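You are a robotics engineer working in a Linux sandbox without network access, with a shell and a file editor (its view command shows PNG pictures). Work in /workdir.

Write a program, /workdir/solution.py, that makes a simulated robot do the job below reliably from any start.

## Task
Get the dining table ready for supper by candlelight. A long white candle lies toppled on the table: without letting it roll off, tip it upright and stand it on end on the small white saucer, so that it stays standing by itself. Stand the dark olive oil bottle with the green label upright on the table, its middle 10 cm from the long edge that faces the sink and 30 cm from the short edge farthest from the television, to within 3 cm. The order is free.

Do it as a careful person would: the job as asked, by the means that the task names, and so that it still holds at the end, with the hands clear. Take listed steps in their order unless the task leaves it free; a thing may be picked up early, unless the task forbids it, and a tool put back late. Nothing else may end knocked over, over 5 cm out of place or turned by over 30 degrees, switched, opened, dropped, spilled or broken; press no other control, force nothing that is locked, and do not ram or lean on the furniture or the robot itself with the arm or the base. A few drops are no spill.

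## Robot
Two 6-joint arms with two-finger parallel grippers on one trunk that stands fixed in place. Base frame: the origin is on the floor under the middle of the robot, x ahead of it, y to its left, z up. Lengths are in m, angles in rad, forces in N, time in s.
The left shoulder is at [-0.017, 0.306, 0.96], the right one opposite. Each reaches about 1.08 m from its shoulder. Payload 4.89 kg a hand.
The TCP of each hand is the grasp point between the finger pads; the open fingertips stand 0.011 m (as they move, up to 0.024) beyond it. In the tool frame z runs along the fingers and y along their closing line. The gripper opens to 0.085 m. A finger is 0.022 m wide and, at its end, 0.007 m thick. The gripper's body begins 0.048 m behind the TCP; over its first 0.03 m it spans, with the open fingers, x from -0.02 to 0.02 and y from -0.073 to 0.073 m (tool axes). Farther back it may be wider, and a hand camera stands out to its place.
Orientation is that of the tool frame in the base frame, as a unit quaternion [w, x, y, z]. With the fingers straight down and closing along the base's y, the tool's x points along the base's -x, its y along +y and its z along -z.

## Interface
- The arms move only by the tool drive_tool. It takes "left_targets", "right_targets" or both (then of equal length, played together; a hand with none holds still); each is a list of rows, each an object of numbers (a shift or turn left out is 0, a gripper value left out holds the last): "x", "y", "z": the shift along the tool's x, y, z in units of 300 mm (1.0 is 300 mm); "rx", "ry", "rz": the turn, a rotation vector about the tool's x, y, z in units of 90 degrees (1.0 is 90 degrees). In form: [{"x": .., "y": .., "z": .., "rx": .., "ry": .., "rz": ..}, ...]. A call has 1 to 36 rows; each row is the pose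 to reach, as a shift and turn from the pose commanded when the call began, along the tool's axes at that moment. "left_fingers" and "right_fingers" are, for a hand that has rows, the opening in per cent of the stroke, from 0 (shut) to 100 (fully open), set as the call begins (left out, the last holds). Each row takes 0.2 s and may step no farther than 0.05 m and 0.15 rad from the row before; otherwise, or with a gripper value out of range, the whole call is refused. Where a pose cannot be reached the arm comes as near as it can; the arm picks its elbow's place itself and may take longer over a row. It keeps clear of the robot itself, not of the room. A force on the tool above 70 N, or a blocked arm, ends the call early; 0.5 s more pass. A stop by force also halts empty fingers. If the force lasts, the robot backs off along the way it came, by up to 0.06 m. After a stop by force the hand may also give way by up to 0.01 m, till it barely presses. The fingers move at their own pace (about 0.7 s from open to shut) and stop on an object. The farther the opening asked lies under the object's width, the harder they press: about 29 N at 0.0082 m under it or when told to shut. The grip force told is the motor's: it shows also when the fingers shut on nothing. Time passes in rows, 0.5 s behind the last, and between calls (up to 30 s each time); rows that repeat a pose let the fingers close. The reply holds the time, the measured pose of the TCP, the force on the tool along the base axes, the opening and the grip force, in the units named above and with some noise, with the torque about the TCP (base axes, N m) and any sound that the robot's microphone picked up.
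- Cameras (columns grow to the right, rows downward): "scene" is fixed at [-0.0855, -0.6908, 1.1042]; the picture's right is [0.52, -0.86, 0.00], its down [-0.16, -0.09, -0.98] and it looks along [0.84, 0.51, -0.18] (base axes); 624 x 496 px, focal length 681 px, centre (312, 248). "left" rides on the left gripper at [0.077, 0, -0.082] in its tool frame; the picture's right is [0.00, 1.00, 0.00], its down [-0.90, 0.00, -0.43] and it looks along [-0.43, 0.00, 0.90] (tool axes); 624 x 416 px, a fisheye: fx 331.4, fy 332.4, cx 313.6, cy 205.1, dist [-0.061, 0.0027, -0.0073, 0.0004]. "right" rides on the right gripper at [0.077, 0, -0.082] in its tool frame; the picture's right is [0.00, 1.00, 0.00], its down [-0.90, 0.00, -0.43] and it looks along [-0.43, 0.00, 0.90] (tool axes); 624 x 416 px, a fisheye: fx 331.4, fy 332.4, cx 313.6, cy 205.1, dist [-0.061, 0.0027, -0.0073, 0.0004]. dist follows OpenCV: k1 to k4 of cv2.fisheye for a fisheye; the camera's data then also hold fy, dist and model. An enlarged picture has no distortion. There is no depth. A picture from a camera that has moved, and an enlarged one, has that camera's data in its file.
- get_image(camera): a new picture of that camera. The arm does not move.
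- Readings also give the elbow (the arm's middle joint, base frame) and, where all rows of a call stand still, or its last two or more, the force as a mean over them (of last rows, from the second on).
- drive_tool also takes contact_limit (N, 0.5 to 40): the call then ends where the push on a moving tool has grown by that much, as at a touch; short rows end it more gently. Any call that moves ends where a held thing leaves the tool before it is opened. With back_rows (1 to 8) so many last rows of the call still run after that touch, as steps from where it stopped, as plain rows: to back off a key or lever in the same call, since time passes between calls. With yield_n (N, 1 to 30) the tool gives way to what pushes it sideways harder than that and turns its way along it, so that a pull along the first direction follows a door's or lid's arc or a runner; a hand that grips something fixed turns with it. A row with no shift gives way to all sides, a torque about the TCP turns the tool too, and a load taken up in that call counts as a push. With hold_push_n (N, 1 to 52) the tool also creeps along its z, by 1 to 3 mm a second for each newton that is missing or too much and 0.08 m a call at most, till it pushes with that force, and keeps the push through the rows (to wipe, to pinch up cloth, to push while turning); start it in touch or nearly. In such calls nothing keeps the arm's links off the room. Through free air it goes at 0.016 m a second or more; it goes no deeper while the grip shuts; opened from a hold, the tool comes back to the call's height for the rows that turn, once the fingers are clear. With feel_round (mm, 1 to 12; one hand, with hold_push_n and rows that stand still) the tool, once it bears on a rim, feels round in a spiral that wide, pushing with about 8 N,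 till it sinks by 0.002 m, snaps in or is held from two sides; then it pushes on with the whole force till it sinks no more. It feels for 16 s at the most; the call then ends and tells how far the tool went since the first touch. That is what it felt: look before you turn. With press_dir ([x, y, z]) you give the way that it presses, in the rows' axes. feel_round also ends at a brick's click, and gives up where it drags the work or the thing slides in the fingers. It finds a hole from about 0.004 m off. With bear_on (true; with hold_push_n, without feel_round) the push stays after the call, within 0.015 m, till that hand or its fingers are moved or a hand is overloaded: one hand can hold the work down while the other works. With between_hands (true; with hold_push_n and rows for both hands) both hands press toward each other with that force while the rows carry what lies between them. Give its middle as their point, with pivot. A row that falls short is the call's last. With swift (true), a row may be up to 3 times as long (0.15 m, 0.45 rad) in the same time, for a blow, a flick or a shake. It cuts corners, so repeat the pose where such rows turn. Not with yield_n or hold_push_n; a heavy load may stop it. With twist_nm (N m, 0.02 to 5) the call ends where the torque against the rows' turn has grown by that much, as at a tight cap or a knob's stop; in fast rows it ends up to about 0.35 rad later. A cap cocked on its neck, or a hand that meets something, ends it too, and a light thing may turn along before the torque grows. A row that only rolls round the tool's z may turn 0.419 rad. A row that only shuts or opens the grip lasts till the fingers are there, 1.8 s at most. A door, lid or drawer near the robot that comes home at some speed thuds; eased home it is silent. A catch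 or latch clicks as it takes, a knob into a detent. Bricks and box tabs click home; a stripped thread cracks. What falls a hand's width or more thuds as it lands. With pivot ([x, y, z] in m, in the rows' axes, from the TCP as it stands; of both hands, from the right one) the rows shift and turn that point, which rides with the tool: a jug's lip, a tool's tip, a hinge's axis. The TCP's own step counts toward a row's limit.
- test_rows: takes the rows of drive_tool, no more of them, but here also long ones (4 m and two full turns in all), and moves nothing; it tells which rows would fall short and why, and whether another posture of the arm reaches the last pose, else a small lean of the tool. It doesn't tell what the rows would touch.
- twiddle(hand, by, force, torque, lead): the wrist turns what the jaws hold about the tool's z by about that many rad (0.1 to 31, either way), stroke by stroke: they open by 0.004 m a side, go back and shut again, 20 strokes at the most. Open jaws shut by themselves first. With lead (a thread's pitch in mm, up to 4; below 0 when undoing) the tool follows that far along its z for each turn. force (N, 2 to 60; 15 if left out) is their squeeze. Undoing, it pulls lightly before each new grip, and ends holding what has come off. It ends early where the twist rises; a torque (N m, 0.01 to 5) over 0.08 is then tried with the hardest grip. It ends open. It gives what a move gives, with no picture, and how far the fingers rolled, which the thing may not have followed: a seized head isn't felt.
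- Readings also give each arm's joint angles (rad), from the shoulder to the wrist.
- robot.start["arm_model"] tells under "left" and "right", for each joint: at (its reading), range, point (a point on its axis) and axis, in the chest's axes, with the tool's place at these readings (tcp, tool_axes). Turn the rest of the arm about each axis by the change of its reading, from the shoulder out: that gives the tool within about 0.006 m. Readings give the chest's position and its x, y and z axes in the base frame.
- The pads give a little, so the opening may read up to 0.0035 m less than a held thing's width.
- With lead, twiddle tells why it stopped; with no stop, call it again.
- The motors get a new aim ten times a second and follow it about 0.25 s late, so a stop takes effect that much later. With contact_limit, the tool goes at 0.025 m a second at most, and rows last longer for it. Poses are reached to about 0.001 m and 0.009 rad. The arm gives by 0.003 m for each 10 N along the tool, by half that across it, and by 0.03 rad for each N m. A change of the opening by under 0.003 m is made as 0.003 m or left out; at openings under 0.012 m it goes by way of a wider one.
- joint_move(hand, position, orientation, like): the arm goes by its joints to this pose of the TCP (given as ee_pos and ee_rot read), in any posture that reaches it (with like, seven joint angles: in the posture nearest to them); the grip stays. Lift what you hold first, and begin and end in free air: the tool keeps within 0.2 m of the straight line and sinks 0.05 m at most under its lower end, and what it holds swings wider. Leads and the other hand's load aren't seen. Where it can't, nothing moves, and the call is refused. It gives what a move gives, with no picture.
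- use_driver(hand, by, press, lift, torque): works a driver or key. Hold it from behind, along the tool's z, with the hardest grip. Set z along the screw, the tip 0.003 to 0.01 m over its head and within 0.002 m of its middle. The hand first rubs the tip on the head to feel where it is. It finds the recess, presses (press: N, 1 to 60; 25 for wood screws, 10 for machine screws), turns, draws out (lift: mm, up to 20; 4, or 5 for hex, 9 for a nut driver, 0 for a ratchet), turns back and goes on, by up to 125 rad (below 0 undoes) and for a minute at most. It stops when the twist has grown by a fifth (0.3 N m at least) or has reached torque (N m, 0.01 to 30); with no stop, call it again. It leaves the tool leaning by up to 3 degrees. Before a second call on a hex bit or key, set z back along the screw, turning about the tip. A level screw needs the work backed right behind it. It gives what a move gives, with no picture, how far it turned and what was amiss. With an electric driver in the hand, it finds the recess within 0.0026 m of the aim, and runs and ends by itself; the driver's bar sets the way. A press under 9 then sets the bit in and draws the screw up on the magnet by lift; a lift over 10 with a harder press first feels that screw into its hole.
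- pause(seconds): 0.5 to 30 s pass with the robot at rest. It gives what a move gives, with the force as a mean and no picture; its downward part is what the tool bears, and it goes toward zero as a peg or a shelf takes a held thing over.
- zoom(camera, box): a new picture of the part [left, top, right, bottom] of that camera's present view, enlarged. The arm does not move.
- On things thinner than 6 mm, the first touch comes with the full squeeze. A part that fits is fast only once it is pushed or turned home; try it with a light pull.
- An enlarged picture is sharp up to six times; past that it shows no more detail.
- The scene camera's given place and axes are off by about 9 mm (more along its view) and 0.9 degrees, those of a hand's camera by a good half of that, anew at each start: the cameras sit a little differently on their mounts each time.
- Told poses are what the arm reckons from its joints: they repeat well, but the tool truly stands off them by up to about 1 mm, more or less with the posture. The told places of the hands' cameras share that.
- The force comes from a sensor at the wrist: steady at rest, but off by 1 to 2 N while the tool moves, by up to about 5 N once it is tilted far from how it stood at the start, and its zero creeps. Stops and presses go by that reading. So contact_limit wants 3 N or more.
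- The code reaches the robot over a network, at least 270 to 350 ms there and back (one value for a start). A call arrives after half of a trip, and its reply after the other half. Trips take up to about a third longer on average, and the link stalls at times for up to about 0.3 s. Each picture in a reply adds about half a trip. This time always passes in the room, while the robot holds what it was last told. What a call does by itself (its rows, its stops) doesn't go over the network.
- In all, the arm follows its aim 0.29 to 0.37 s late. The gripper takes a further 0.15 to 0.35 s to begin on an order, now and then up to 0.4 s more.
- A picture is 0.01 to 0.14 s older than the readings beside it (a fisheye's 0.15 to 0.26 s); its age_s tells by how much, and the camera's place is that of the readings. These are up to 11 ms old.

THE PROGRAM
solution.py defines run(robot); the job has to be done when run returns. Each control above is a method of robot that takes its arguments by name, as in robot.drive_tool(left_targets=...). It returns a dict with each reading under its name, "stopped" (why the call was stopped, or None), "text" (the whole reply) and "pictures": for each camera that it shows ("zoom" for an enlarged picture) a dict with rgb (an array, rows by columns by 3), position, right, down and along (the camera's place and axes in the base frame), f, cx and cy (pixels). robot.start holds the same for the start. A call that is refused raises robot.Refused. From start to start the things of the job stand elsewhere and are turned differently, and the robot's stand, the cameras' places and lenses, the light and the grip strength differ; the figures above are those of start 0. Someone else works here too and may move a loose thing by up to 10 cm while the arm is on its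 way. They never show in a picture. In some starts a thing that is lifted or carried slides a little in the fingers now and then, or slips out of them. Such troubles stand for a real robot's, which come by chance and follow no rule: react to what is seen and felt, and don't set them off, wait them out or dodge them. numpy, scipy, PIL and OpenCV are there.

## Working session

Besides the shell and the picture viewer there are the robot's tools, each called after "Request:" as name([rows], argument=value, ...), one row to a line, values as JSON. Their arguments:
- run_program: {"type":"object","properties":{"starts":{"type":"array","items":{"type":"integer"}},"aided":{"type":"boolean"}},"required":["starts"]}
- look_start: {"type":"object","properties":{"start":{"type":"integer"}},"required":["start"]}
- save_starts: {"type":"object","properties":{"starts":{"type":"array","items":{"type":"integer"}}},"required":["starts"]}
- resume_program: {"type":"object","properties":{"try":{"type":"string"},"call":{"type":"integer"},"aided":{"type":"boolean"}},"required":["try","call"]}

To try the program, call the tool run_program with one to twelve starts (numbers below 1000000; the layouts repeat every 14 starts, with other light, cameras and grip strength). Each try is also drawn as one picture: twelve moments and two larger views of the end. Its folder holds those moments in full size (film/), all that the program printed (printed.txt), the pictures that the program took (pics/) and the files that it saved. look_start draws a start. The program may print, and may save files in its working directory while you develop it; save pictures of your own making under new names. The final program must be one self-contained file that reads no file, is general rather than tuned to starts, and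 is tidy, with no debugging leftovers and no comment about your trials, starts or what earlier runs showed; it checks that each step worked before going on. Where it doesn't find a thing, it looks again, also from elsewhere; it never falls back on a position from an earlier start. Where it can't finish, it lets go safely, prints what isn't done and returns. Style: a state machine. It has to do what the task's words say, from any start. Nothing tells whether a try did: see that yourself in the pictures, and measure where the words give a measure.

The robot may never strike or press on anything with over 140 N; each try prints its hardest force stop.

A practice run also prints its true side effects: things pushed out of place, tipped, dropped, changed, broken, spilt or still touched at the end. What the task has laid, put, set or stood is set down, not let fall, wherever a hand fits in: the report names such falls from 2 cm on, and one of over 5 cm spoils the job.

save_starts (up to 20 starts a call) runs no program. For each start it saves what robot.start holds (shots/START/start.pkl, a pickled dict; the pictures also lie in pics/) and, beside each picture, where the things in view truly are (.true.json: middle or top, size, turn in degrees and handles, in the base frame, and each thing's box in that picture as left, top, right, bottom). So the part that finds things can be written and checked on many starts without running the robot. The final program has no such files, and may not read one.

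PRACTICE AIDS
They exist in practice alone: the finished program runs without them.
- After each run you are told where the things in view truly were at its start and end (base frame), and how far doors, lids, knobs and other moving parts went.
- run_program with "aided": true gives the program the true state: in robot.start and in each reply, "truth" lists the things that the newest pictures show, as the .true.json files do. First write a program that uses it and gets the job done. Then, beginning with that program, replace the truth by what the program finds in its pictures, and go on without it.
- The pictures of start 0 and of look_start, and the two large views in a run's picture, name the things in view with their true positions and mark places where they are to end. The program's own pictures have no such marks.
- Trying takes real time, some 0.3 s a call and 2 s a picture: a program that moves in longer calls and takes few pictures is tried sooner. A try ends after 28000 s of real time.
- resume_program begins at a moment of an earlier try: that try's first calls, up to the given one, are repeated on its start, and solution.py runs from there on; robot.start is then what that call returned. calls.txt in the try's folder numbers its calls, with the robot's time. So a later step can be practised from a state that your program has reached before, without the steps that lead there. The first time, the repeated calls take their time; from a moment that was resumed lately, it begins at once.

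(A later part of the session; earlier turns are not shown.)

View /workdir/runs/014_start100/film.png

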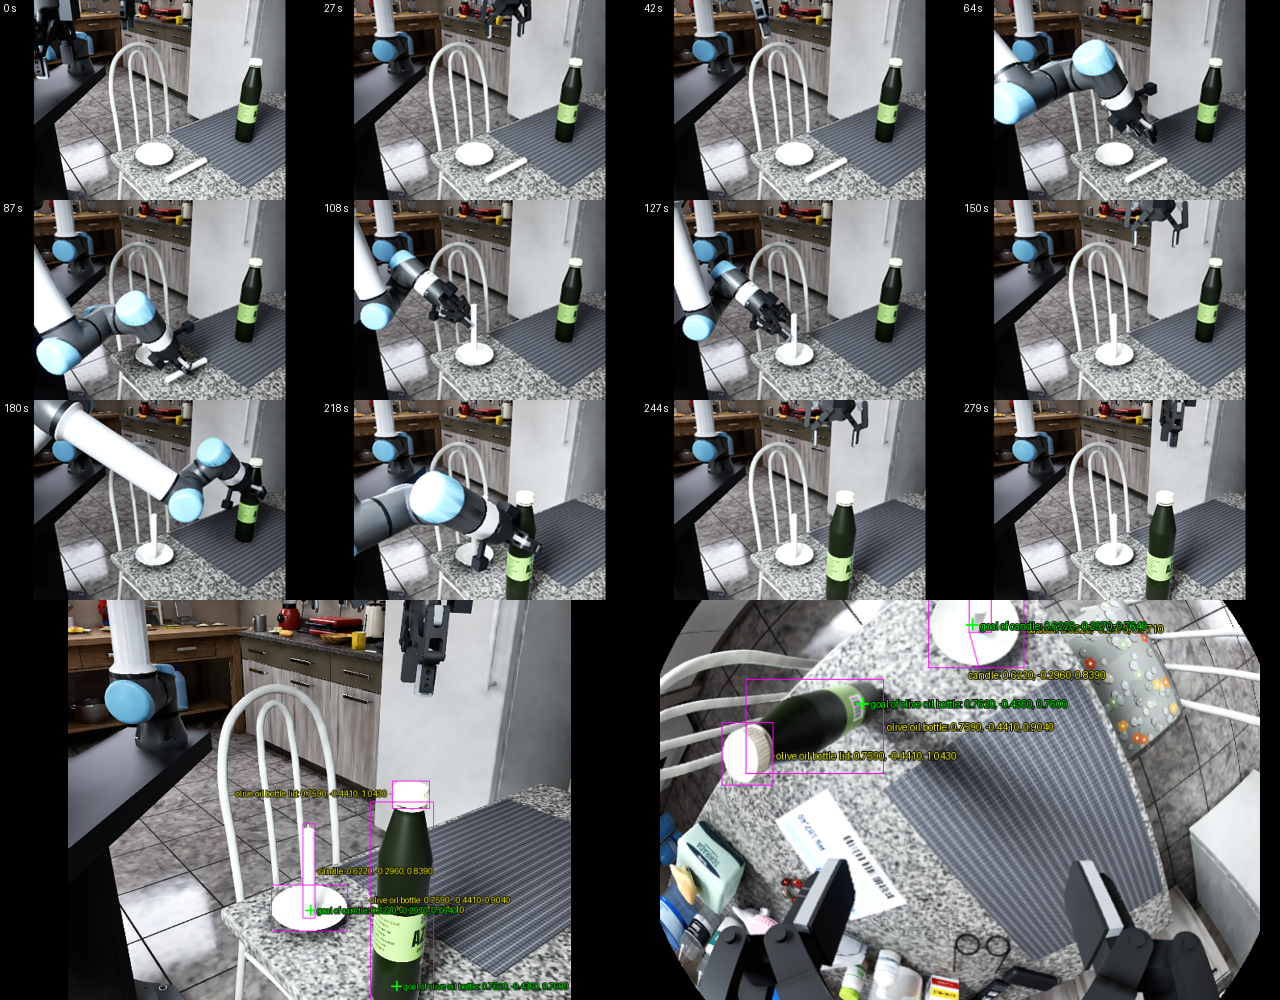

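```bash
cd /workdir && for d in runs/014_*; do echo "== $d: $(tr '\n' '|' < $d/printed.txt)"; done; ls runs/014_start100 runs/014_start100/film runs/014_start100/pics; sed -n 780,1130p solution.py
```

```text
== runs/014_start100: Done: standing the candle on the saucer|Done: standing the bottle in its place|
== runs/014_start101: Done: standing the candle on the saucer|Done: standing the bottle in its place|
== runs/014_start102: Done: standing the candle on the saucer|Done: standing the bottle in its place|
== runs/014_start103: Done: standing the candle on the saucer|Done: standing the bottle in its place|
== runs/014_start104: Done: standing the candle on the saucer|Done: standing the bottle in its place|
== runs/014_start105: Done: standing the candle on the saucer|Done: standing the bottle in its place|
== runs/014_start106: Done: standing the candle on the saucer|Done: standing the bottle in its place|
== runs/014_start107: Done: standing the candle on the saucer|Done: standing the bottle in its place|
== runs/014_start108: Done: standing the candle on the saucer|Done: standing the bottle in its place|
== runs/014_start109: Done: standing the candle on the saucer|Done: standing the bottle in its place|
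== runs/014_start110: Done: standing the candle on the saucer|Done: standing the bottle in its place|
== runs/014_start111: Done: standing the candle on the saucer|Done: standing the bottle in its place|
runs/014_start100:
calls.txt
film
film.png
pics
printed.txt
solution.py

runs/014_start100/film:
00_0s.png
01_27s.png
02_42s.png
03_64s.png
04_87s.png
05_108s.png
06_127s.png
07_150s.png
08_180s.png
09_218s.png
10_244s.png
11_279s.png

runs/014_start100/pics:
000_left.json
000_left.png
000_right.json
000_right.png
000_scene.json
000_scene.png
005_left.json
005_left.png
007_right.json
007_right.png
010_left.json
010_left.png
015_right.json
015_right.png
017_right.json
017_right.png
020_right.json
020_right.png
023_right.json
023_right.png
024_left.json
024_left.png
025_zoom.json
025_zoom.png
027_zoom.json
027_zoom.png
028_right.json
028_right.png
029_zoom.json
029_zoom.png
035_right.json
035_right.png
036_left.json
036_left.png
038_right.json
038_right.png
039_left.json
039_left.png
042_right.json
042_right.png
043_left.json
043_left.png
057_left.json
057_left.png
058_right.json
058_right.png
059_zoom.json
059_zoom.png
062_left.json
062_left.png
063_right.json
063_right.png
064_zoom.json
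064_zoom.png
068_left.json
068_left.png
069_right.json
069_right.png
070_zoom.json
070_zoom.png
081_right.json
081_right.png
084_right.json
084_right.png
087_right.json
087_right.png
089_right.json
089_right.png
090_left.json
090_left.png
091_zoom.json
091_zoom.png
092_zoom.json
092_zoom.png
095_right.json
095_right.png
096_left.json
096_left.png
098_right.json
098_right.png
099_left.json
099_left.png
101_right.json
101_right.png
103_left.json
103_left.png
105_right.json
105_right.png
112_left.json
112_left.png
116_left.json
116_left.png
119_left.json
119_left.png
135_right.json
135_right.png
137_right.json
137_right.png
140_right.json
140_right.png
142_right.json
142_right.png
143_left.json
143_left.png
144_zoom.json
144_zoom.png
145_zoom.json
145_zoom.png
147_right.json
147_right.png
150_right.json
150_right.png
153_right.json
153_right.png
156_right.json
156_right.png
157_left.json
157_left.png
158_zoom.json
158_zoom.png
159_zoom.json
159_zoom.png


def peaks(scores, least, count=3, apart=12):
    """Indices of the highest scores that lie some cells apart in the last two dimensions."""
    scores = scores.copy()
    for _ in range(count):
        *_, row, column = index = np.unravel_index(np.argmax(scores), scores.shape)
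        if scores[index] < least:
            return
        yield index
        scores[..., max(row - apart, 0):row + apart, max(column - apart, 0):column + apart] = -np.inf


def first_sure(fits, least):
    """The first of the fits (rod, support) with that much support, or None."""
    return next((rod for rod, support in fits if support >= least), None)


def specks(views, grid):
    """How bright the grid's points are, and how bright the darkest and the brightest specks round them."""
    images = [view.sample(view.grey, grid) for view in views]
    darkest = [cv2.erode(np.nan_to_num(image, nan=9), np.ones((3, 3))) + 0 * image for image in images]
    brightest = [cv2.dilate(np.nan_to_num(image), np.ones((3, 3))) + 0 * image for image in images]
    return mean_seen(images), mean_seen(darkest), mean_seen(brightest)


def find_saucer(views, grid, allowed, sure=0.6):
    """A plain white disc of the saucer's size."""
    radius = norm(level_grid(np.zeros(3), 0.075, GRID_STEP))
    bright, plain, _ = specks(views, grid + UP * SAUCER_RIM)
    scores = filtered(plain, abs(radius - 0.04) < 0.016) - filtered(bright, abs(radius - SAUCER_RADIUS - 0.008) < 0.005)
    places = (grid[index] for index in peaks(scores * allowed, 0.2))
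    return first_sure((fit_standing(views, saucer_edges, place, 0.015) for place in places), sure)


def find_standing_bottle(views, grid, allowed, sure=0.55):
    """A dark column with a green band."""
    def shade(image, heights):
        return mean_seen([view.sample(getattr(view, image), grid + UP * height)
                          for view in views for height in heights])

    band = np.clip(4 * shade("green", np.linspace(*LABEL, 5)[1:-1]), 0, 1)
    scores = smooth(band * shade("dark", (0.015, 0.045, 0.17, 0.21)), 3)
    places = (grid[index] for index in peaks(scores * allowed, 0.3))
    return first_sure((fit_standing(views, bottle_edges, place, 0.03) for place in places), sure)


def find_lying_candles(views, grid, allowed):
    """Plain white bars of the candle's size, the clearest first; either end may come out as the foot."""
    offsets = level_grid(np.zeros(3), CANDLE_LENGTH / 2 + 0.021, GRID_STEP)
    _, darkest, brightest = specks(views, grid + UP * CANDLE_RADIUS)
    plain = darkest - (brightest - darkest)
    axes, scores = heading(np.radians(np.arange(0, 180, 5.0))), []
    for axis in axes:
        beyond, across = abs(offsets @ axis) - CANDLE_LENGTH / 2, offsets @ np.cross(UP, axis)
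        middle, left, right = ((beyond < 0) & (abs(across - side) < 0.004) for side in (0, -0.016, 0.016))
        ends = (abs(beyond - 0.012) < 0.008) & (abs(across) < 0.006)
        scores.append(filtered(plain, middle) - np.max([filtered(plain, part) for part in (left, right, ends)], 0))
    guesses = (Rod(grid[row, column] + UP * CANDLE_RADIUS - axes[k] * CANDLE_LENGTH / 2, axes[k])
               for k, row, column in peaks(np.array(scores) * allowed, 0.1, apart=28))
    fits = sorted((fit_lying_candle(views, guess) for guess in guesses), key=lambda fit: -fit[1])
    return [rod for rod, support in fits if support >= 0.55]


def wick_sign(view, candle):
    """How much more clearly a thin pale line stands out from the candle's top than from its foot."""
    signs = []
    for heights in (CANDLE_LENGTH + np.linspace(0.003, 0.009, 9), -np.linspace(0.003, 0.009, 9)):
        across = unit(np.cross(candle.axis, candle.at(heights[0]) - view.eye))
        lines = view.sample(view.grey, candle.at(heights) + np.arange(-10, 11)[:, None, None] * 0.00035 * across)
        left, right = lines[6:-6] - lines[:-12], lines[6:-6] - lines[12:]
        ridge = np.maximum(np.minimum(left, right), -np.maximum(left, right))
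        signs.append(np.median(ridge, 1).max())
    return np.nan_to_num(signs[0] - signs[1])


def fit_held_candle(views, guess, tool):
    """The candle between the pads, where it can slide and turn about their closing line.

    It is sought near the guess first; a place farther off has to fit clearly better.
    """
    closing, pivot = tool[:3, 1], (tool[:3, 3] - guess.foot) @ guess.axis
    shifts = np.array([0.035 * guess.axis, 0.012 * np.cross(closing, guess.axis)])
    best = (guess, -1.0)
    for reach in (0.2, 0.55, 1.0):
        fit = fit_rod(views, candle_edges, guess, reach * shifts, reach * 0.25 * closing, pivot)
        if fit[1] > best[1] + 0.08:
            best = fit
    return best


# ------------------------------------------------------------------ planning the two moves

# Grips are measured from a thing's foot; the standoff is where an approach begins, the retreat where a release ends.
BOTTLE_GRIP, BOTTLE_LIFT, BOTTLE_STANDOFF, BOTTLE_RETREAT = 0.175, 0.018, 0.20, 0.10
BOTTLE_REACH = 0.003    # how far the bottle's axis lies beyond the TCP
CANDLE_GRIP, CANDLE_OPENING, CANDLE_STANDOFF, CANDLE_RETREAT = 0.095, 0.046, 0.11, 0.09
CANDLE_HOVER = SAUCER_RIM + 0.016    # height of the candle's foot on its way over the saucer
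NO_PLAN = (-1.0, None)


@dataclass
class Layout:
    """Where the table (its frame) and the things of the job are."""
    table: np.ndarray = None
    bottle: Rod = None
    candle: Rod = None
    saucer: Rod = None

    @property
    def top(self):
        return self.table[2, 3]

    @property
    def goal(self):
        return apply(self.table, (*BOTTLE_GOAL, 0))

    def inset(self, points):
        """How far points lie inside the clear part of the table."""
        local = apply(np.linalg.inv(self.table), points)[..., :2]
        return np.minimum(local, CLEAR_PART - local).min(-1)

    def things(self, *but):
        """The things as capsules (end, end, radius), without those named."""
        out = []
        if self.bottle is not None and "bottle" not in but:
            out.append((self.bottle.at(0.02), self.bottle.at(0.21), BOTTLE_RADIUS + 0.002))
            out.append((self.bottle.at(0.21), self.bottle.at(BOTTLE_HEIGHT - 0.012), 0.025))
        if self.candle is not None and "candle" not in but:
            margin = 0.012 if self.candle.lean < 0.5 else 0.0
            out.append((self.candle.foot, self.candle.at(CANDLE_LENGTH), CANDLE_RADIUS + margin))
        if self.saucer is not None and "saucer" not in but:
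            ring = self.saucer.at(0.012) + (SAUCER_RADIUS - 0.010) * heading(np.linspace(0, 2 * np.pi, 13))
            out += [(a, b, 0.012) for a, b in zip(ring, ring[1:])]
            if self.candle is None:    # if it has been overlooked, it may be standing here
                out.append((self.saucer.foot, self.saucer.at(CANDLE_LENGTH), 0.025))
        return out


def best_option(options, check, limit):
    """Of options (merit so far, cost, plan), the one that is best once `check` has rated its plan: (merit, plan)."""
    best, worth = NO_PLAN, -np.inf
    for merit, cost, plan in sorted(options, key=lambda option: option[1] - option[0])[:limit]:
        if merit - cost > worth:
            merit = min(merit, check(**plan))
            if merit > 0 and merit - cost > worth:
                best, worth = (merit, plan), merit - cost
    return best


def bottle_pose(foot, yaw, dip, back=0.0):
    """The grip on the bottle's body; `back` draws the hand off and a little up."""
    axes = tool_axes(yaw, dip)
    return pose(foot + UP * (BOTTLE_GRIP + 0.4 * back) - heading(yaw) * back - BOTTLE_REACH * axes[:, 2], axes)


def bottle_goal(layout):
    """The bottle's place, or a spot just beside it if something is in the way."""
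    space = Space(layout.table, None, layout.things("bottle"))
    spots = layout.goal + np.concatenate([np.zeros((1, 3)), 0.016 * heading(np.radians(np.arange(0, 360, 20)))])
    room = np.minimum(space.distance(spots + UP * 0.012) - BOTTLE_RADIUS, 0.03)
    return spots[np.argmax(room - 0.3 * norm(spots - layout.goal))]


def bottle_track(layout, space, start, goal):
    """Corners of a way for the bottle's foot that goes round the other things."""
    shares = np.linspace(0, 1, 12)[:, None]
    middle = (start + goal) / 2
    vias = [middle + (dx, dy, 0) for dx, dy in itertools.product(np.arange(-0.18, 0.19, 0.03), repeat=2)]

    def rate(via):
        points = np.concatenate([start + shares * (via - start), via + shares * (goal - via)])
        gaps = np.minimum(np.minimum(space.distance(points + UP * 0.015), layout.inset(points)) - BOTTLE_RADIUS, 0.045)
        return gaps.mean() + gaps.min() - 0.05 * (norm(via - start) + norm(goal - via))

    return [start, max(vias, key=rate), goal]


def bottle_carry(track, yaws, dip):
    """Tool poses that carry the bottle along the track, turning evenly from the first yaw to the second."""
    way = np.cumsum([0] + [norm(b - a) for a, b in zip(track, track[1:])])
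    return polyline(*[bottle_pose(foot + UP * BOTTLE_LIFT, yaw, dip)
                      for foot, yaw in zip(track, np.interp(way, (0, max(way[-1], 1e-6)), yaws))])


def plan_bottle(arm, other_arm, layout, goal):
    """The best way to grip the standing bottle from the side and bring it to `goal`: (merit, plan)."""
    space = Space(layout.table, other_arm, layout.things("bottle"))
    track = bottle_track(layout, space, layout.bottle.foot, goal)
    yaws = bearing(track[0] - arm.base) + np.radians(np.arange(-80, 81, 10))

    def merits(foot, back, dip):
        paths = (polyline(bottle_pose(foot, yaw, dip, back), bottle_pose(foot, yaw, dip), step=0.04) for yaw in yaws)
        return [(yaw, space.merit(arm, path, STROKE)) for yaw, path in zip(yaws, paths)]

    def check(track, yaws, dip):
        carry = bottle_carry(track, yaws, dip)
        body = carry[:, None, :3, 3] + UP * np.linspace(0.005 - BOTTLE_GRIP, 0.1, 6)[:, None]
        return min(space.merit(arm, carry[::2], 2 * BOTTLE_RADIUS), (space.distance(body).min() - BOTTLE_RADIUS) / 0.02)

    options = []
    for preference, dip in enumerate(np.radians((28, 18, 38))):
        takes, leaves = merits(track[0], BOTTLE_STANDOFF, dip), merits(goal, BOTTLE_RETREAT, dip)
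        for (first, take), (last, leave) in itertools.product(takes, leaves):
            if min(take, leave) > 0:
                cost = 0.10 * abs(last - first) + 0.05 * abs(first - yaws.mean()) + 0.08 * preference
                options.append((min(take, leave), cost, dict(track=track, yaws=(first, last), dip=dip)))
    return best_option(options, check, 100)


def candle_hold(dip, grip):
    """The candle in the tool frame when the fingertips, leaning by `dip`, just clear its far side."""
    axis = np.array([-np.cos(dip), 0, -np.sin(dip)])
    beyond = np.array([-np.sin(dip), 0, np.cos(dip)])
    lowest = fingertip_reach(2 * CANDLE_RADIUS) * np.cos(dip) + 0.011 * np.sin(dip)
    return Rod(beyond * (lowest + 0.001 - CANDLE_RADIUS) - axis * grip, axis)


def candle_pose(hold, foot, yaw, rise=np.pi / 2):
    """Tool pose that has the held candle's foot at `foot`, its top toward `yaw` and `rise` above level."""
    axes = tool_axes(yaw, np.arctan2(-hold.axis[2], -hold.axis[0]) + np.pi / 2 - rise)
    return pose(foot - axes @ hold.foot, axes)


def candle_grasp(candle, hold, back=0.0):
    """The grip on a candle that lies; `back` draws the hand up."""
    return candle_pose(hold, candle.foot + UP * back, bearing(candle.axis), np.pi / 2 - candle.lean)


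def candle_tipping(candle, hold, stage, yaw):
    """Lift the lying candle, and tip it upright while its foot goes low over the table to `stage`."""
    rise, start = np.pi / 2 - candle.lean, bearing(candle.axis)
    lifted = candle.foot + UP * 0.024
    out = []
    for share in np.linspace(0, 1, 16):
        foot = lifted + min(1.6 * share, 1) * (stage + UP * CANDLE_HOVER - lifted)
        tipped = np.clip(1.25 * share - 0.25, 0, 1)
        out.append(candle_pose(hold, foot, start + share * wrap(yaw - start), rise + tipped * (np.pi / 2 - rise)))
    return np.array(out)


def laden_merit(arm, space, hold, path):
    """Merit of a path for the hand with the candle in it."""
    body = np.array([hold.moved(frame).at(np.linspace(0, CANDLE_LENGTH, 7)) for frame in path])
    room = (space.distance(body).min() - CANDLE_RADIUS) / 0.03
    return min(room, space.merit(arm, path, 2 * CANDLE_RADIUS, pads_on_table=True))


def standing_yaws(arm, space, hold, saucer):
    """Yaws from which the hand can stand the candle on the saucer and draw back: (yaw, merit, cost).

    They stay near the arm's own direction, since the other hand's camera has to see the fingers from the side.
    """
    for offset in np.radians(np.arange(-60, 61, 15)):
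        yaw = bearing(saucer.foot - arm.base) + offset
        stand = candle_pose(hold, saucer.at(SAUCER_FLOOR), yaw)
        retreat = polyline(stand, shifted(stand, -heading(yaw) * CANDLE_RETREAT), step=0.03)
        merit = space.merit(arm, retreat, CANDLE_OPENING)
        if merit > 0:
            yield yaw, merit, 0.4 * offset ** 2


def plan_candle(arm, other_arm, layout):
    """The best way to pick up the lying candle, tip it and stand it on the saucer: (merit, plan)."""
    space = Space(layout.table, other_arm, layout.things("candle", "saucer"))
    dish = Space(layout.table, other_arm, layout.things("candle", "bottle"))
    candle, saucer = layout.candle, layout.saucer
    stages = saucer.foot + 0.14 * heading(np.radians(np.arange(0, 360, 20)))
    stages = [(stage, 2 * max(0.18 - layout.inset(stage), 0)) for stage in stages
              if layout.inset(stage) > 0.05 and space.distance(stage + UP * 0.05) > 0.06]

    def check(hold, opening, stage, yaw):
        tipping = candle_tipping(candle, hold, stage, yaw)
        over = polyline(tipping[-1], candle_pose(hold, saucer.at(CANDLE_HOVER), yaw), step=0.04)
        return laden_merit(arm, space, hold, np.concatenate([tipping, over]))

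    options = []
    for (lean, dip), (shift, grip) in itertools.product(enumerate(np.radians((25, 33, 15, 5))),
                                                        enumerate((CANDLE_GRIP, 0.115, 0.080, 0.135))):
        hold = candle_hold(dip, grip)
        descent = polyline(candle_grasp(candle, hold, CANDLE_STANDOFF), candle_grasp(candle, hold), step=0.03)
        takes = []
        for opening, margin in ((CANDLE_OPENING, 0.010), (0.030, 0.004)):
            hand = hand_spheres(opening)
            beside = (dish.distance(apply(descent[-1], hand[:, :3])) - hand[:, 3]).min()
            merit = space.merit(arm, descent, opening, pads_on_table=True)
            takes.append((min(merit, beside / margin, opening / CANDLE_OPENING), opening))
        take, opening = max(takes)
        for yaw, leave, cost in standing_yaws(arm, space, hold, saucer) if take > 0 else ():
            cost += 0.15 * lean + 0.2 * shift + 0.08 * abs(wrap(yaw - bearing(candle.axis)))
            options += [(min(take, leave), cost + exposed, dict(hold=hold, opening=opening, stage=stage, yaw=yaw))
                        for stage, exposed in stages]
    return best_option(options, check, 400)


def plan_standing(arm, other_arm, layout, hold, start):
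    """The best yaw to bring the upright candle from the pose `start` onto the saucer: (merit, plan)."""
    space = Space(layout.table, other_arm, layout.things("candle", "saucer"))

    def check(yaw):
        over = candle_pose(hold, layout.saucer.at(CANDLE_HOVER), yaw)
        return laden_merit(arm, space, hold, polyline(start, over, step=0.03))

    return best_option([(merit, cost + 0.1 * abs(wrap(yaw - bearing(start[:3, 2]))), dict(yaw=yaw))
                        for yaw, merit, cost in standing_yaws(arm, space, hold, layout.saucer)], check, 20)


def plan_aside(arm, other_arm, layout):
    """The best way to set the bottle out of the candle's way for a while: (merit, plan)."""
    plans = [NO_PLAN]
    for place in ((0.28, 0.42), (0.16, 0.46), (0.38, 0.36)):
        aside = replace(layout, bottle=Rod(apply(layout.table, (*place, 0)), UP))
        merit, plan = plan_bottle(arm, other_arm, layout, aside.bottle.foot)
        if plan is not None and norm(aside.bottle.foot - layout.bottle.foot) > 0.04:
            merit = min(merit, plan_candle(arm, other_arm, aside)[0])
            plans.append((merit, plan) if merit > 0 else NO_PLAN)
    return max(plans, key=lambda option: option[0])


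def camera_pose(target, yaw, slant, height):
    """Tool pose whose camera, `height` above `target`, sees it `slant` off the vertical and clear of the fingers."""
    axes = tool_axes(yaw, np.pi / 2 - slant + np.radians(17))
    eye = target + UP * height - heading(yaw) * height * np.tan(slant)
    return pose(eye - axes @ (0.077, 0, -0.082), axes)


# ------------------------------------------------------------------ the job

MOST_ROUNDS, MOST_SETBACKS = 14, 14
# Rounds of looks at the table: the place looked at (table frame), and each look's yaw and slant (degrees).
LOOKS = (((0.15, 0.20), ((-80, 17), (0, 6), (80, 17), (0, 30))),
         ((0.22, 0.25), ((-50, 30), (50, 30), (-110, 8), (0, 15))),
         ((0.25, 0.45), ((-60, 15), (60, 15), (20, 35), (-20, 5))))


class Job:
    """The state machine. Each state does one step, checks it, and returns the next state.

    measure_table -> inspect -> decide -> (end)
    decide -> reach_candle -> pick_candle -> tip_candle -> bring_candle <-> stand_candle -> inspect
    decide -> reach_bottle -> pick_bottle -> carry_bottle -> set_bottle -> inspect
    a bottle that has slid -> regrip_bottle -> pick_bottle
    any other setback -> recover -> inspect
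    """

    def __init__(self, robot):
        self.body = Body(robot)
        self.eyes = Eyes(self.body)
        self.layout = Layout()
        self.hand = self.watcher = None    # one hand works, the other lends its camera
        self.surveyed = False              # whether the layout is up to date
```

```bash
cd /workdir && cat > endsheet.py <<'EOF'
import sys, glob, json, os, numpy as np
from PIL import Image, ImageDraw
runs = sorted(glob.glob(f"runs/{sys.argv[1]}_start*"))
tiles=[]
for d in runs:
    z = sorted(glob.glob(d+"/pics/*_zoom.png"))[-2:]
    f = sorted(glob.glob(d+"/film/*.png"))[-1]
    ims=[Image.open(f).convert("RGB")]+[Image.open(p).convert("RGB") for p in z]
    ims=[im.resize((int(im.width*260/im.height),260)) for im in ims]
    t=Image.new("RGB",(860,260)); x=0
    for im in ims:
        t.paste(im,(x,0)); x+=im.width
    ImageDraw.Draw(t).text((4,4),os.path.basename(d),fill=(255,255,0))
    tiles.append(t)
W=2
sheet=Image.new("RGB",(860*W,260*((len(tiles)+W-1)//W)))
for i,t in enumerate(tiles): sheet.paste(t,(860*(i%W),260*(i//W)))
sheet.save("pics/ends.png")
EOF
python endsheet.py 014; sed -n 1130,1560p solution.py
```

```text
        self.surveyed = False              # whether the layout is up to date
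        self.first_views = []              # pictures kept until cameras and table are measured exactly
        self.plan = None
        self.holding = None                # "bottle" or "candle"
        self.hold = None                   # the held candle in the tool frame
        self.trail = []                    # poses by which the held candle has come from the table
        self.full_load = 0.0               # what the wrist last read with the bottle's weight on it
        self.rounds = self.setbacks = 0

    def run(self):
        state = self.measure_table
        while state is not None:
            try:
                state = state()
            except (Setback, self.body.robot.Refused) as setback:
                print(f"{state.__name__}: {setback}")
                self.setbacks += 1
                state = self.recover if self.setbacks < MOST_SETBACKS + 3 else None
        for name, done in (("standing the candle on the saucer", self.candle_done()),
                           ("standing the bottle in its place", self.bottle_done())):
            print(f"{'Done' if done else 'NOT done'}: {name}")

    # -------------------------------------------------------------- helpers

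    @property
    def arm(self):
        return self.body.arms[self.hand]

    @property
    def tool(self):
        return self.body.aim[self.hand]

    def other_arm(self, hand):
        return self.body.spheres(HANDS[hand == "left"])

    def space(self, hand):
        return Space(self.layout.table, self.other_arm(hand), self.layout.things(), stay_high=not self.surveyed)

    def try_travel(self, hand, goal):
        path = route(self.body.arms[hand], self.space(hand), self.body.aim[hand], goal, self.body.opening(hand))
        if path is not None:
            self.body.follow(hand, path, FREE)
        return path is not None

    def travel(self, goal):
        if not self.try_travel(self.hand, goal):
            raise Setback("there is no free way")

    def look_from(self, hand, target, yaw, slant, height=0.46):
        """A list with the picture taken from about there, or an empty one if the hand can't get there."""
        arm = self.body.arms[hand]
        for pull in np.arange(0, 0.3, 0.03):
            station = shifted(camera_pose(target, yaw, np.radians(slant), height), pull * unit(flat(arm.base - target)))
            if self.space(hand).merit(arm, station[None], STROKE) > 0.3 and self.try_travel(hand, station):
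                return [self.eyes.look(hand)]
        return []

    def post_watcher(self, swing=0.0, slant=52):
        """Put the idle hand where it sees the working hand from the side."""
        middle = apply(self.layout.table, (0.15, 0.18, 0))
        across = bearing(middle - self.arm.base) + np.sign(self.arm.base[1]) * (np.pi / 2 - swing)
        return self.look_from(self.watcher, middle, across, slant)

    def table_grid(self):
        """Points at the table's level, and which of them lie on its clear part."""
        grid = level_grid(apply(self.layout.table, (0.25, 0.38, 0)), 0.48, GRID_STEP)
        return grid, self.layout.inset(grid) > 0

    def shaded(self, views):
        """Copies of the views that leave out what the bottle hides."""
        views = [copy.copy(view) for view in views]
        if self.layout.bottle is not None:
            centres = self.layout.bottle.at(np.linspace(0.02, 0.27, 14))
            for view in views:
                view.hide_behind(centres, np.full(len(centres), BOTTLE_RADIUS + 0.004))
        return views

    def has_moved(self, name, views):
        """Whether the views clearly show the "bottle" or "saucer" in a new place; if so, it is noted."""
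        known = getattr(self.layout, name)
        if known is None:
            return False
        if name == "bottle":
            edges, find = bottle_edges, find_standing_bottle
        else:
            edges, find, views = saucer_edges, find_saucer, self.shaded(views)
        near, support = fit_standing(views, edges, known.foot, 0.012)
        if support >= 0.6 and norm(near.foot - known.foot) <= 0.012:
            return False
        found = find(views, *self.table_grid(), sure=np.clip(support + 0.3, 0.75, 0.9))
        if found is None or norm(found.foot - known.foot) < 0.02 or self.layout.inset(found.foot) < 0.06:
            return False
        setattr(self.layout, name, found)
        return True

    def look_ahead(self):
        """The working hand's picture, after making sure with both cameras that the way is as planned."""
        views = [self.eyes.look(self.hand), self.eyes.look(self.watcher)]
        for name in ("bottle", "saucer"):
            if self.has_moved(name, views):
                raise Setback(f"the {name} has been moved")
        return views[0]

    def candle_done(self):
        candle, saucer = self.layout.candle, self.layout.saucer
        return (candle is not None and saucer is not None and candle.lean < 0.1
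                and norm(flat(candle.foot - saucer.foot)) < 0.035)

    def bottle_done(self):
        return self.layout.bottle is not None and norm(flat(self.layout.bottle.foot - self.layout.goal)) < 0.020

    # -------------------------------------------------------------- looking and deciding

    def measure_table(self):
        """From high up, find the table's corner, and from it the hand that will work."""
        for hand in HANDS:
            self.body.move_by(hand, UP * max(HEADROOM + 0.09 - self.body.aim[hand][2, 3], 0))
        views = []
        for ahead, aside in ((0.80, 0.0), (0.85, 0.2), (0.85, -0.2), (1.0, 0.0)):
            middle = np.array([ahead, aside, TABLE_HEIGHT])
            for hand, side in sorted(zip(HANDS, (1, -1)), key=lambda pair: -pair[1] * aside):
                views += self.look_from(hand, middle + (0, 0.12 * side, 0), -0.3 * side, 35, 0.5)
            table = locate_table(views, middle, self.eyes.mounts)
            if table is not None:
                break
        else:
            raise Setback("the table's corner is not in sight")
        self.layout.table, self.first_views = table, views
        middle = apply(table, (0.2, 0.2, 0))
        self.hand, self.watcher = sorted(HANDS, key=lambda hand: norm(middle - self.body.arms[hand].base))
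        self.first_views += self.post_watcher()
        return self.inspect

    def inspect(self):
        """Look at the table from several sides until bottle, saucer and candle are found."""
        self.body.grip(self.hand, STROKE)
        for place, looks in LOOKS:
            middle = apply(self.layout.table, (*place, 0))
            views = []
            for yaw, slant in looks:
                views += self.look_from(self.hand, middle, bearing(middle - self.arm.base) + np.radians(yaw), slant)
            if len(views) < 2:
                continue
            views.append(self.eyes.look(self.watcher))
            if self.first_views:
                table = locate_table(self.first_views + views, middle, self.eyes.mounts)
                if table is None:
                    continue
                self.layout.table, self.first_views = table, []
            if self.find_things(views):
                break
        if not self.surveyed:
            raise Setback("there is no good view of the table")
        return self.decide

    def find_things(self, views):
        """Fill the layout from views whose last two cameras are still in place. Returns whether all was found."""
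        layout, area = self.layout, self.table_grid()
        layout.bottle = find_standing_bottle(views, *area)
        views = self.shaded(views)
        layout.saucer = find_saucer(views, *area)
        layout.candle, self.surveyed = None, True
        if layout.saucer is not None:
            near = self.shaded([self.eyes.zoom(view, layout.saucer.at(0.07), 0.13) for view in views[-2:]])
            layout.candle = first_sure([fit_standing(near, candle_edges, layout.saucer.at(SAUCER_FLOOR), 0.024)], 0.5)
        if layout.candle is None:
            candles = (self.wick_on_top(bar) for bar in find_lying_candles(views, *area)[:2])
            layout.candle = next(filter(None, candles), None)
        return None not in (layout.bottle, layout.saucer, layout.candle)

    def wick_on_top(self, bar):
        """The lying candle with its axis toward the wick, or None if a close look doesn't bear it out."""
        middle = bar.at(CANDLE_LENGTH / 2)
        for yaw in (None, 0.0, 0.8, -0.8):
            views = ([self.eyes.look(self.hand)] if yaw is None
                     else self.look_from(self.hand, middle, bearing(middle - self.arm.base) + yaw, 8, 0.42))
            for near in self.shaded([self.eyes.zoom(view, middle, 0.11) for view in views]):
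                seen, support = fit_lying_candle([near], bar)
                sign = wick_sign(near, seen)
                if support > 0.75 and abs(sign) > 0.08:
                    return seen if sign > 0 else Rod(seen.at(CANDLE_LENGTH), -seen.axis)
        return None

    def decide(self):
        """Choose the next thing to move, so that the other one can still be moved afterwards."""
        layout, arm, other = self.layout, self.arm, self.other_arm(self.hand)
        self.rounds += 1
        if self.rounds > MOST_ROUNDS or self.setbacks >= MOST_SETBACKS or layout.bottle is None:
            return None
        candle_due = None not in (layout.candle, layout.saucer) and not self.candle_done()
        choices = []
        if candle_due:
            merit, plan = plan_candle(arm, other, layout)
            if plan is not None and not self.bottle_done():
                after = replace(layout, candle=Rod(layout.saucer.at(SAUCER_FLOOR), UP))
                merit = min(merit, plan_bottle(arm, other, after, bottle_goal(after))[0])
            choices.append((merit, plan, self.reach_candle))
        if not self.bottle_done():
            merit, plan = plan_bottle(arm, other, layout, bottle_goal(layout))
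            if plan is not None and candle_due:
                merit = min(merit, plan_candle(arm, other, replace(layout, bottle=Rod(plan["track"][-1], UP)))[0])
            choices.append((merit, plan, self.reach_bottle))
        if candle_due and max(choice[0] for choice in choices) < 0.2:
            choices.append((*plan_aside(arm, other, layout), self.reach_bottle))
        _, self.plan, state = max((choice for choice in choices if choice[1] is not None),
                                  key=lambda choice: choice[0], default=(0, None, None))
        return state

    # -------------------------------------------------------------- the candle

    def sight_lying_candle(self):
        """Make sure that the candle is still there, and refine its place."""
        known, ends = self.layout.candle, [0, CANDLE_LENGTH]
        seen, support = fit_lying_candle([self.look_ahead()], known)
        if support < 0.6 or norm(seen.at(ends) - known.at(ends)).max() > 0.010:
            raise Setback("the candle is not where it was")
        self.layout.candle = seen
        return seen

    def reach_candle(self):
        """Come down over the candle in steps, with a look before each."""
        self.hold = self.plan["hold"]
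        self.body.grip(self.hand, self.plan["opening"])
        self.travel(candle_grasp(self.layout.candle, self.hold, CANDLE_STANDOFF))
        for height in (0.05, 0.012):
            self.body.follow(self.hand, [candle_grasp(self.sight_lying_candle(), self.hold, height)], CAREFUL)
        return self.pick_candle

    def pick_candle(self):
        """Feel for the table with the fingertips on both sides of the candle, rise just clear of it and grip."""
        grasp = candle_grasp(self.sight_lying_candle(), self.hold)
        self.body.follow(self.hand, [shifted(grasp, UP * 0.012)], CAREFUL)
        if not self.body.touch_down(self.hand, 0.026, 0.0007, 4) or self.tool[2, 3] > grasp[2, 3] + 0.005:
            raise Setback("the fingers did not come down on the table")
        self.body.move_by(self.hand, UP * 0.0035)
        if abs(self.body.grip(self.hand, 0) - 2 * CANDLE_RADIUS) > 0.004:
            self.body.grip(self.hand, self.plan["opening"])
            raise Setback("the fingers did not close on the candle")
        self.holding, self.trail = "candle", []
        return self.tip_candle

    def carry_candle(self, poses):
        for part in np.array_split(poses, int(np.ceil(len(poses) / 6))):
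            stopped = self.body.try_follow(self.hand, part, LADEN)
            if self.body.opening(self.hand) < 2 * CANDLE_RADIUS - 0.006:
                raise Setback("the candle has slipped out")
            if stopped:
                raise Setback(f"the hand was stopped: {stopped}")
            self.trail += list(part)

    def sight_held_candle(self):
        """See from the side how the candle sits in the fingers, and note where saucer and bottle are now."""
        tool = self.body.measured(self.hand)
        guess = self.hold.moved(tool)
        for swing in (None, 0.35, -0.3, 0.0):
            for view in [self.eyes.look(self.watcher)] if swing is None else self.post_watcher(swing, 48):
                both = [view, self.eyes.look(self.hand)]
                for name in ("bottle", "saucer"):
                    self.has_moved(name, both)
                near = self.shaded([self.eyes.zoom(view, guess.at(CANDLE_LENGTH / 2), 0.13)])
                seen, support = fit_held_candle(near, guess, tool)
                if support > 0.6:
                    self.hold = seen.moved(np.linalg.inv(tool))
                    return seen
        raise Setback("the candle is not to be seen in the fingers")

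    def tip_candle(self):
        """Lift the candle a little, then tip it upright with the wick on top."""
        tipping = candle_tipping(self.layout.candle, self.hold, self.plan["stage"], self.plan["yaw"])
        self.carry_candle(tipping[:1])
        self.carry_candle(tipping[1:])
        return self.bring_candle

    def bring_candle(self):
        """Bring the candle over the saucer's middle, until it is seen to hang plumb there."""
        for _ in range(6):
            seen = self.sight_held_candle()
            target = self.layout.saucer.at(CANDLE_HOVER)
            if seen.lean < np.radians(1.5) and norm(flat(seen.foot - target)) < 0.005:
                return self.stand_candle
            righted = candle_pose(self.hold, flat(seen.foot) + UP * target[2], bearing(self.tool[:3, 1]) - np.pi / 2)
            _, plan = plan_standing(self.arm, self.other_arm(self.hand), self.layout, self.hold, righted)
            if plan is None:
                raise Setback("the saucer can't be reached")
            self.carry_candle(np.array([righted, candle_pose(self.hold, target, plan["yaw"])]))
        raise Setback("the candle won't stay plumb in the fingers")

    def stand_candle(self):
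        """Lower the candle till the saucer is felt, and let go only if it stands plumb on the saucer's floor."""
        floor = self.layout.top + SAUCER_FLOOR
        self.body.move_by(self.hand, UP * min(floor + 0.012 - self.hold.moved(self.tool).foot[2], 0))
        touched = self.body.touch_down(self.hand, 0.024, 0.0005, 3)
        seen = self.sight_held_candle()
        on_floor = seen.foot[2] < floor + 0.007 and norm(flat(seen.foot - self.layout.saucer.foot)) < 0.016
        if not (touched and on_floor and seen.lean < np.radians(3)):
            self.body.move_by(self.hand, UP * 0.03)
            self.setbacks += 1
            if self.setbacks >= MOST_SETBACKS:
                raise Setback("the candle does not come to stand")
            return self.bring_candle
        self.body.grip(self.hand, 2 * CANDLE_RADIUS + 0.008)
        self.holding, self.layout.candle = None, seen
        self.body.grip(self.hand, CANDLE_OPENING)
        self.body.move_by(self.hand, -CANDLE_RETREAT * unit(flat(self.tool[:3, 2])))
        return self.inspect

    def put_down_candle(self):
        """Lay the candle back where it was taken from, if it is still in the fingers, and open them."""
        if self.body.opening(self.hand) > CANDLE_RADIUS:
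            if self.trail:
                self.body.try_follow(self.hand, self.trail[::-1], LADEN)
            self.body.touch_down(self.hand, 0.034, 0.001, 4)
        self.body.grip(self.hand, self.plan["opening"])
        self.holding = None

    # -------------------------------------------------------------- the bottle

    def reach_bottle(self):
        """Come at the bottle from the side in steps, making sure before each that it is still there."""
        layout, yaw, dip = self.layout, self.plan["yaws"][0], self.plan["dip"]
        self.travel(bottle_pose(layout.bottle.foot, yaw, dip, BOTTLE_STANDOFF))
        for back in (0.13, 0.07, 0.0):
            seen, support = fit_standing([self.look_ahead()], bottle_edges, layout.bottle.foot, 0.015)
            if support < 0.5 or norm(seen.foot - layout.bottle.foot) > 0.016:
                raise Setback("the bottle is not where it was")
            layout.bottle = Rod((seen.foot + layout.bottle.foot) / 2, UP)
            self.body.follow(self.hand, [bottle_pose(layout.bottle.foot, yaw, dip, back)], CAREFUL)
        return self.pick_bottle

    def pick_bottle(self):
        """Grip the bottle and lift it clear of the table; its weight shows that it has come along."""
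        _, support = fit_standing([self.eyes.look(self.hand)], bottle_edges, self.layout.bottle.foot, 0.010)
        if support < 0.3:
            raise Setback("the bottle is not between the fingers")
        self.full_load = self.body.load(self.hand) + BOTTLE_WEIGHT
        if abs(self.body.grip(self.hand, 0) - 2 * BOTTLE_RADIUS) > 0.005:
            self.body.grip(self.hand, STROKE)
            raise Setback("the fingers did not close on the bottle")
        self.holding = "bottle"
        self.body.move_by(self.hand, UP * BOTTLE_LIFT)
        return self.carry_bottle if self.bears_bottle() else self.regrip_bottle

    def bears_bottle(self):
        """Whether the weight is still there. The wrist's zero shifts as the hand turns: only a sudden loss counts."""
        load = self.body.load(self.hand)
        if self.full_load - load > 0.5 * BOTTLE_WEIGHT:
            return False
        self.full_load = load
        return True

    def grip_on_bottle(self):
        """The place on the table under the held bottle, and the working hand's yaw and dip."""
        fingers = self.tool[:3, 2]
        foot = flat(self.tool[:3, 3] + BOTTLE_REACH * fingers) + UP * self.layout.top
        return foot, bearing(fingers), -np.arcsin(fingers[2])

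    def carry_bottle(self):
        """Carry the bottle to its place a stretch at a time, stopping at any touch or change of its weight."""
        track, jolts = self.plan["track"], 0
        for _ in range(20):
            foot, _, dip = self.grip_on_bottle()
            if norm(flat(foot - track[-1])) < 0.003:
                return self.set_bottle
            self.layout.bottle = Rod(foot, UP)
            if self.has_moved("saucer", [self.eyes.look(self.watcher)]):
                raise Setback("the saucer has been moved")
            carry = bottle_carry(track, self.plan["yaws"], dip)
            ahead = min(np.argmin(norm(flat(carry[:, :3, 3] - foot))) + 1, len(carry) - 1)
            stopped = self.body.try_follow(self.hand, carry[ahead:ahead + 8], LADEN, contact_limit=5)
            if not self.bears_bottle():
                return self.regrip_bottle
            jolts = jolts + 1 if stopped else 0
            if jolts > 1:
                raise Setback(f"the hand was stopped: {stopped}")
        raise Setback("the bottle does not get to its place")

    def put_down_bottle(self):
        """Lower the bottle until the table is felt to take its weight, and open the fingers."""
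        lowest = self.layout.top + BOTTLE_GRIP - 0.008
        for _ in range(4):
            if not self.body.touch_down(self.hand, self.tool[2, 3] - lowest, 0.001, 4):
                break
            self.body.try_follow(self.hand, [shifted(self.tool, -UP * 0.0012)], CAREFUL)
            if not self.bears_bottle():
                break
        self.layout.bottle = Rod(self.grip_on_bottle()[0], UP)
        self.body.grip(self.hand, STROKE)
        self.holding = None

    def regrip_bottle(self):
        """The bottle has slid down onto the table: let go, and take it again at the right height."""
        print("the bottle has slid in the fingers")
        self.setbacks += 1
        self.put_down_bottle()
        if self.setbacks >= MOST_SETBACKS:
            return self.recover
        self.body.follow(self.hand, [bottle_pose(*self.grip_on_bottle())], CAREFUL)
        return self.pick_bottle

    def set_bottle(self):
        """Set the bottle down and draw the hand off."""
        self.put_down_bottle()
        self.body.follow(self.hand, [bottle_pose(*self.grip_on_bottle(), BOTTLE_RETREAT)], CAREFUL)
        return self.inspect

    # -------------------------------------------------------------- after a setback

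    def recover(self):
        """Put down what the hand holds, rise clear of the things, and take a new look."""
        if self.hand is None:
            return self.measure_table if self.setbacks < 3 else None
        if self.holding == "bottle":
            self.put_down_bottle()
        elif self.holding == "candle":
            self.put_down_candle()
        self.surveyed = False
        heights = [height for height in np.arange(0.04, self.layout.top + 0.38 - self.tool[2, 3], 0.04)
                   if self.arm.leeway(self.arm.joints(shifted(self.tool, UP * height))) > 0.03]
        self.body.move_by(self.hand, UP * max(heights, default=0))
        return self.inspect


def run(robot):
    Job(robot).run()
```

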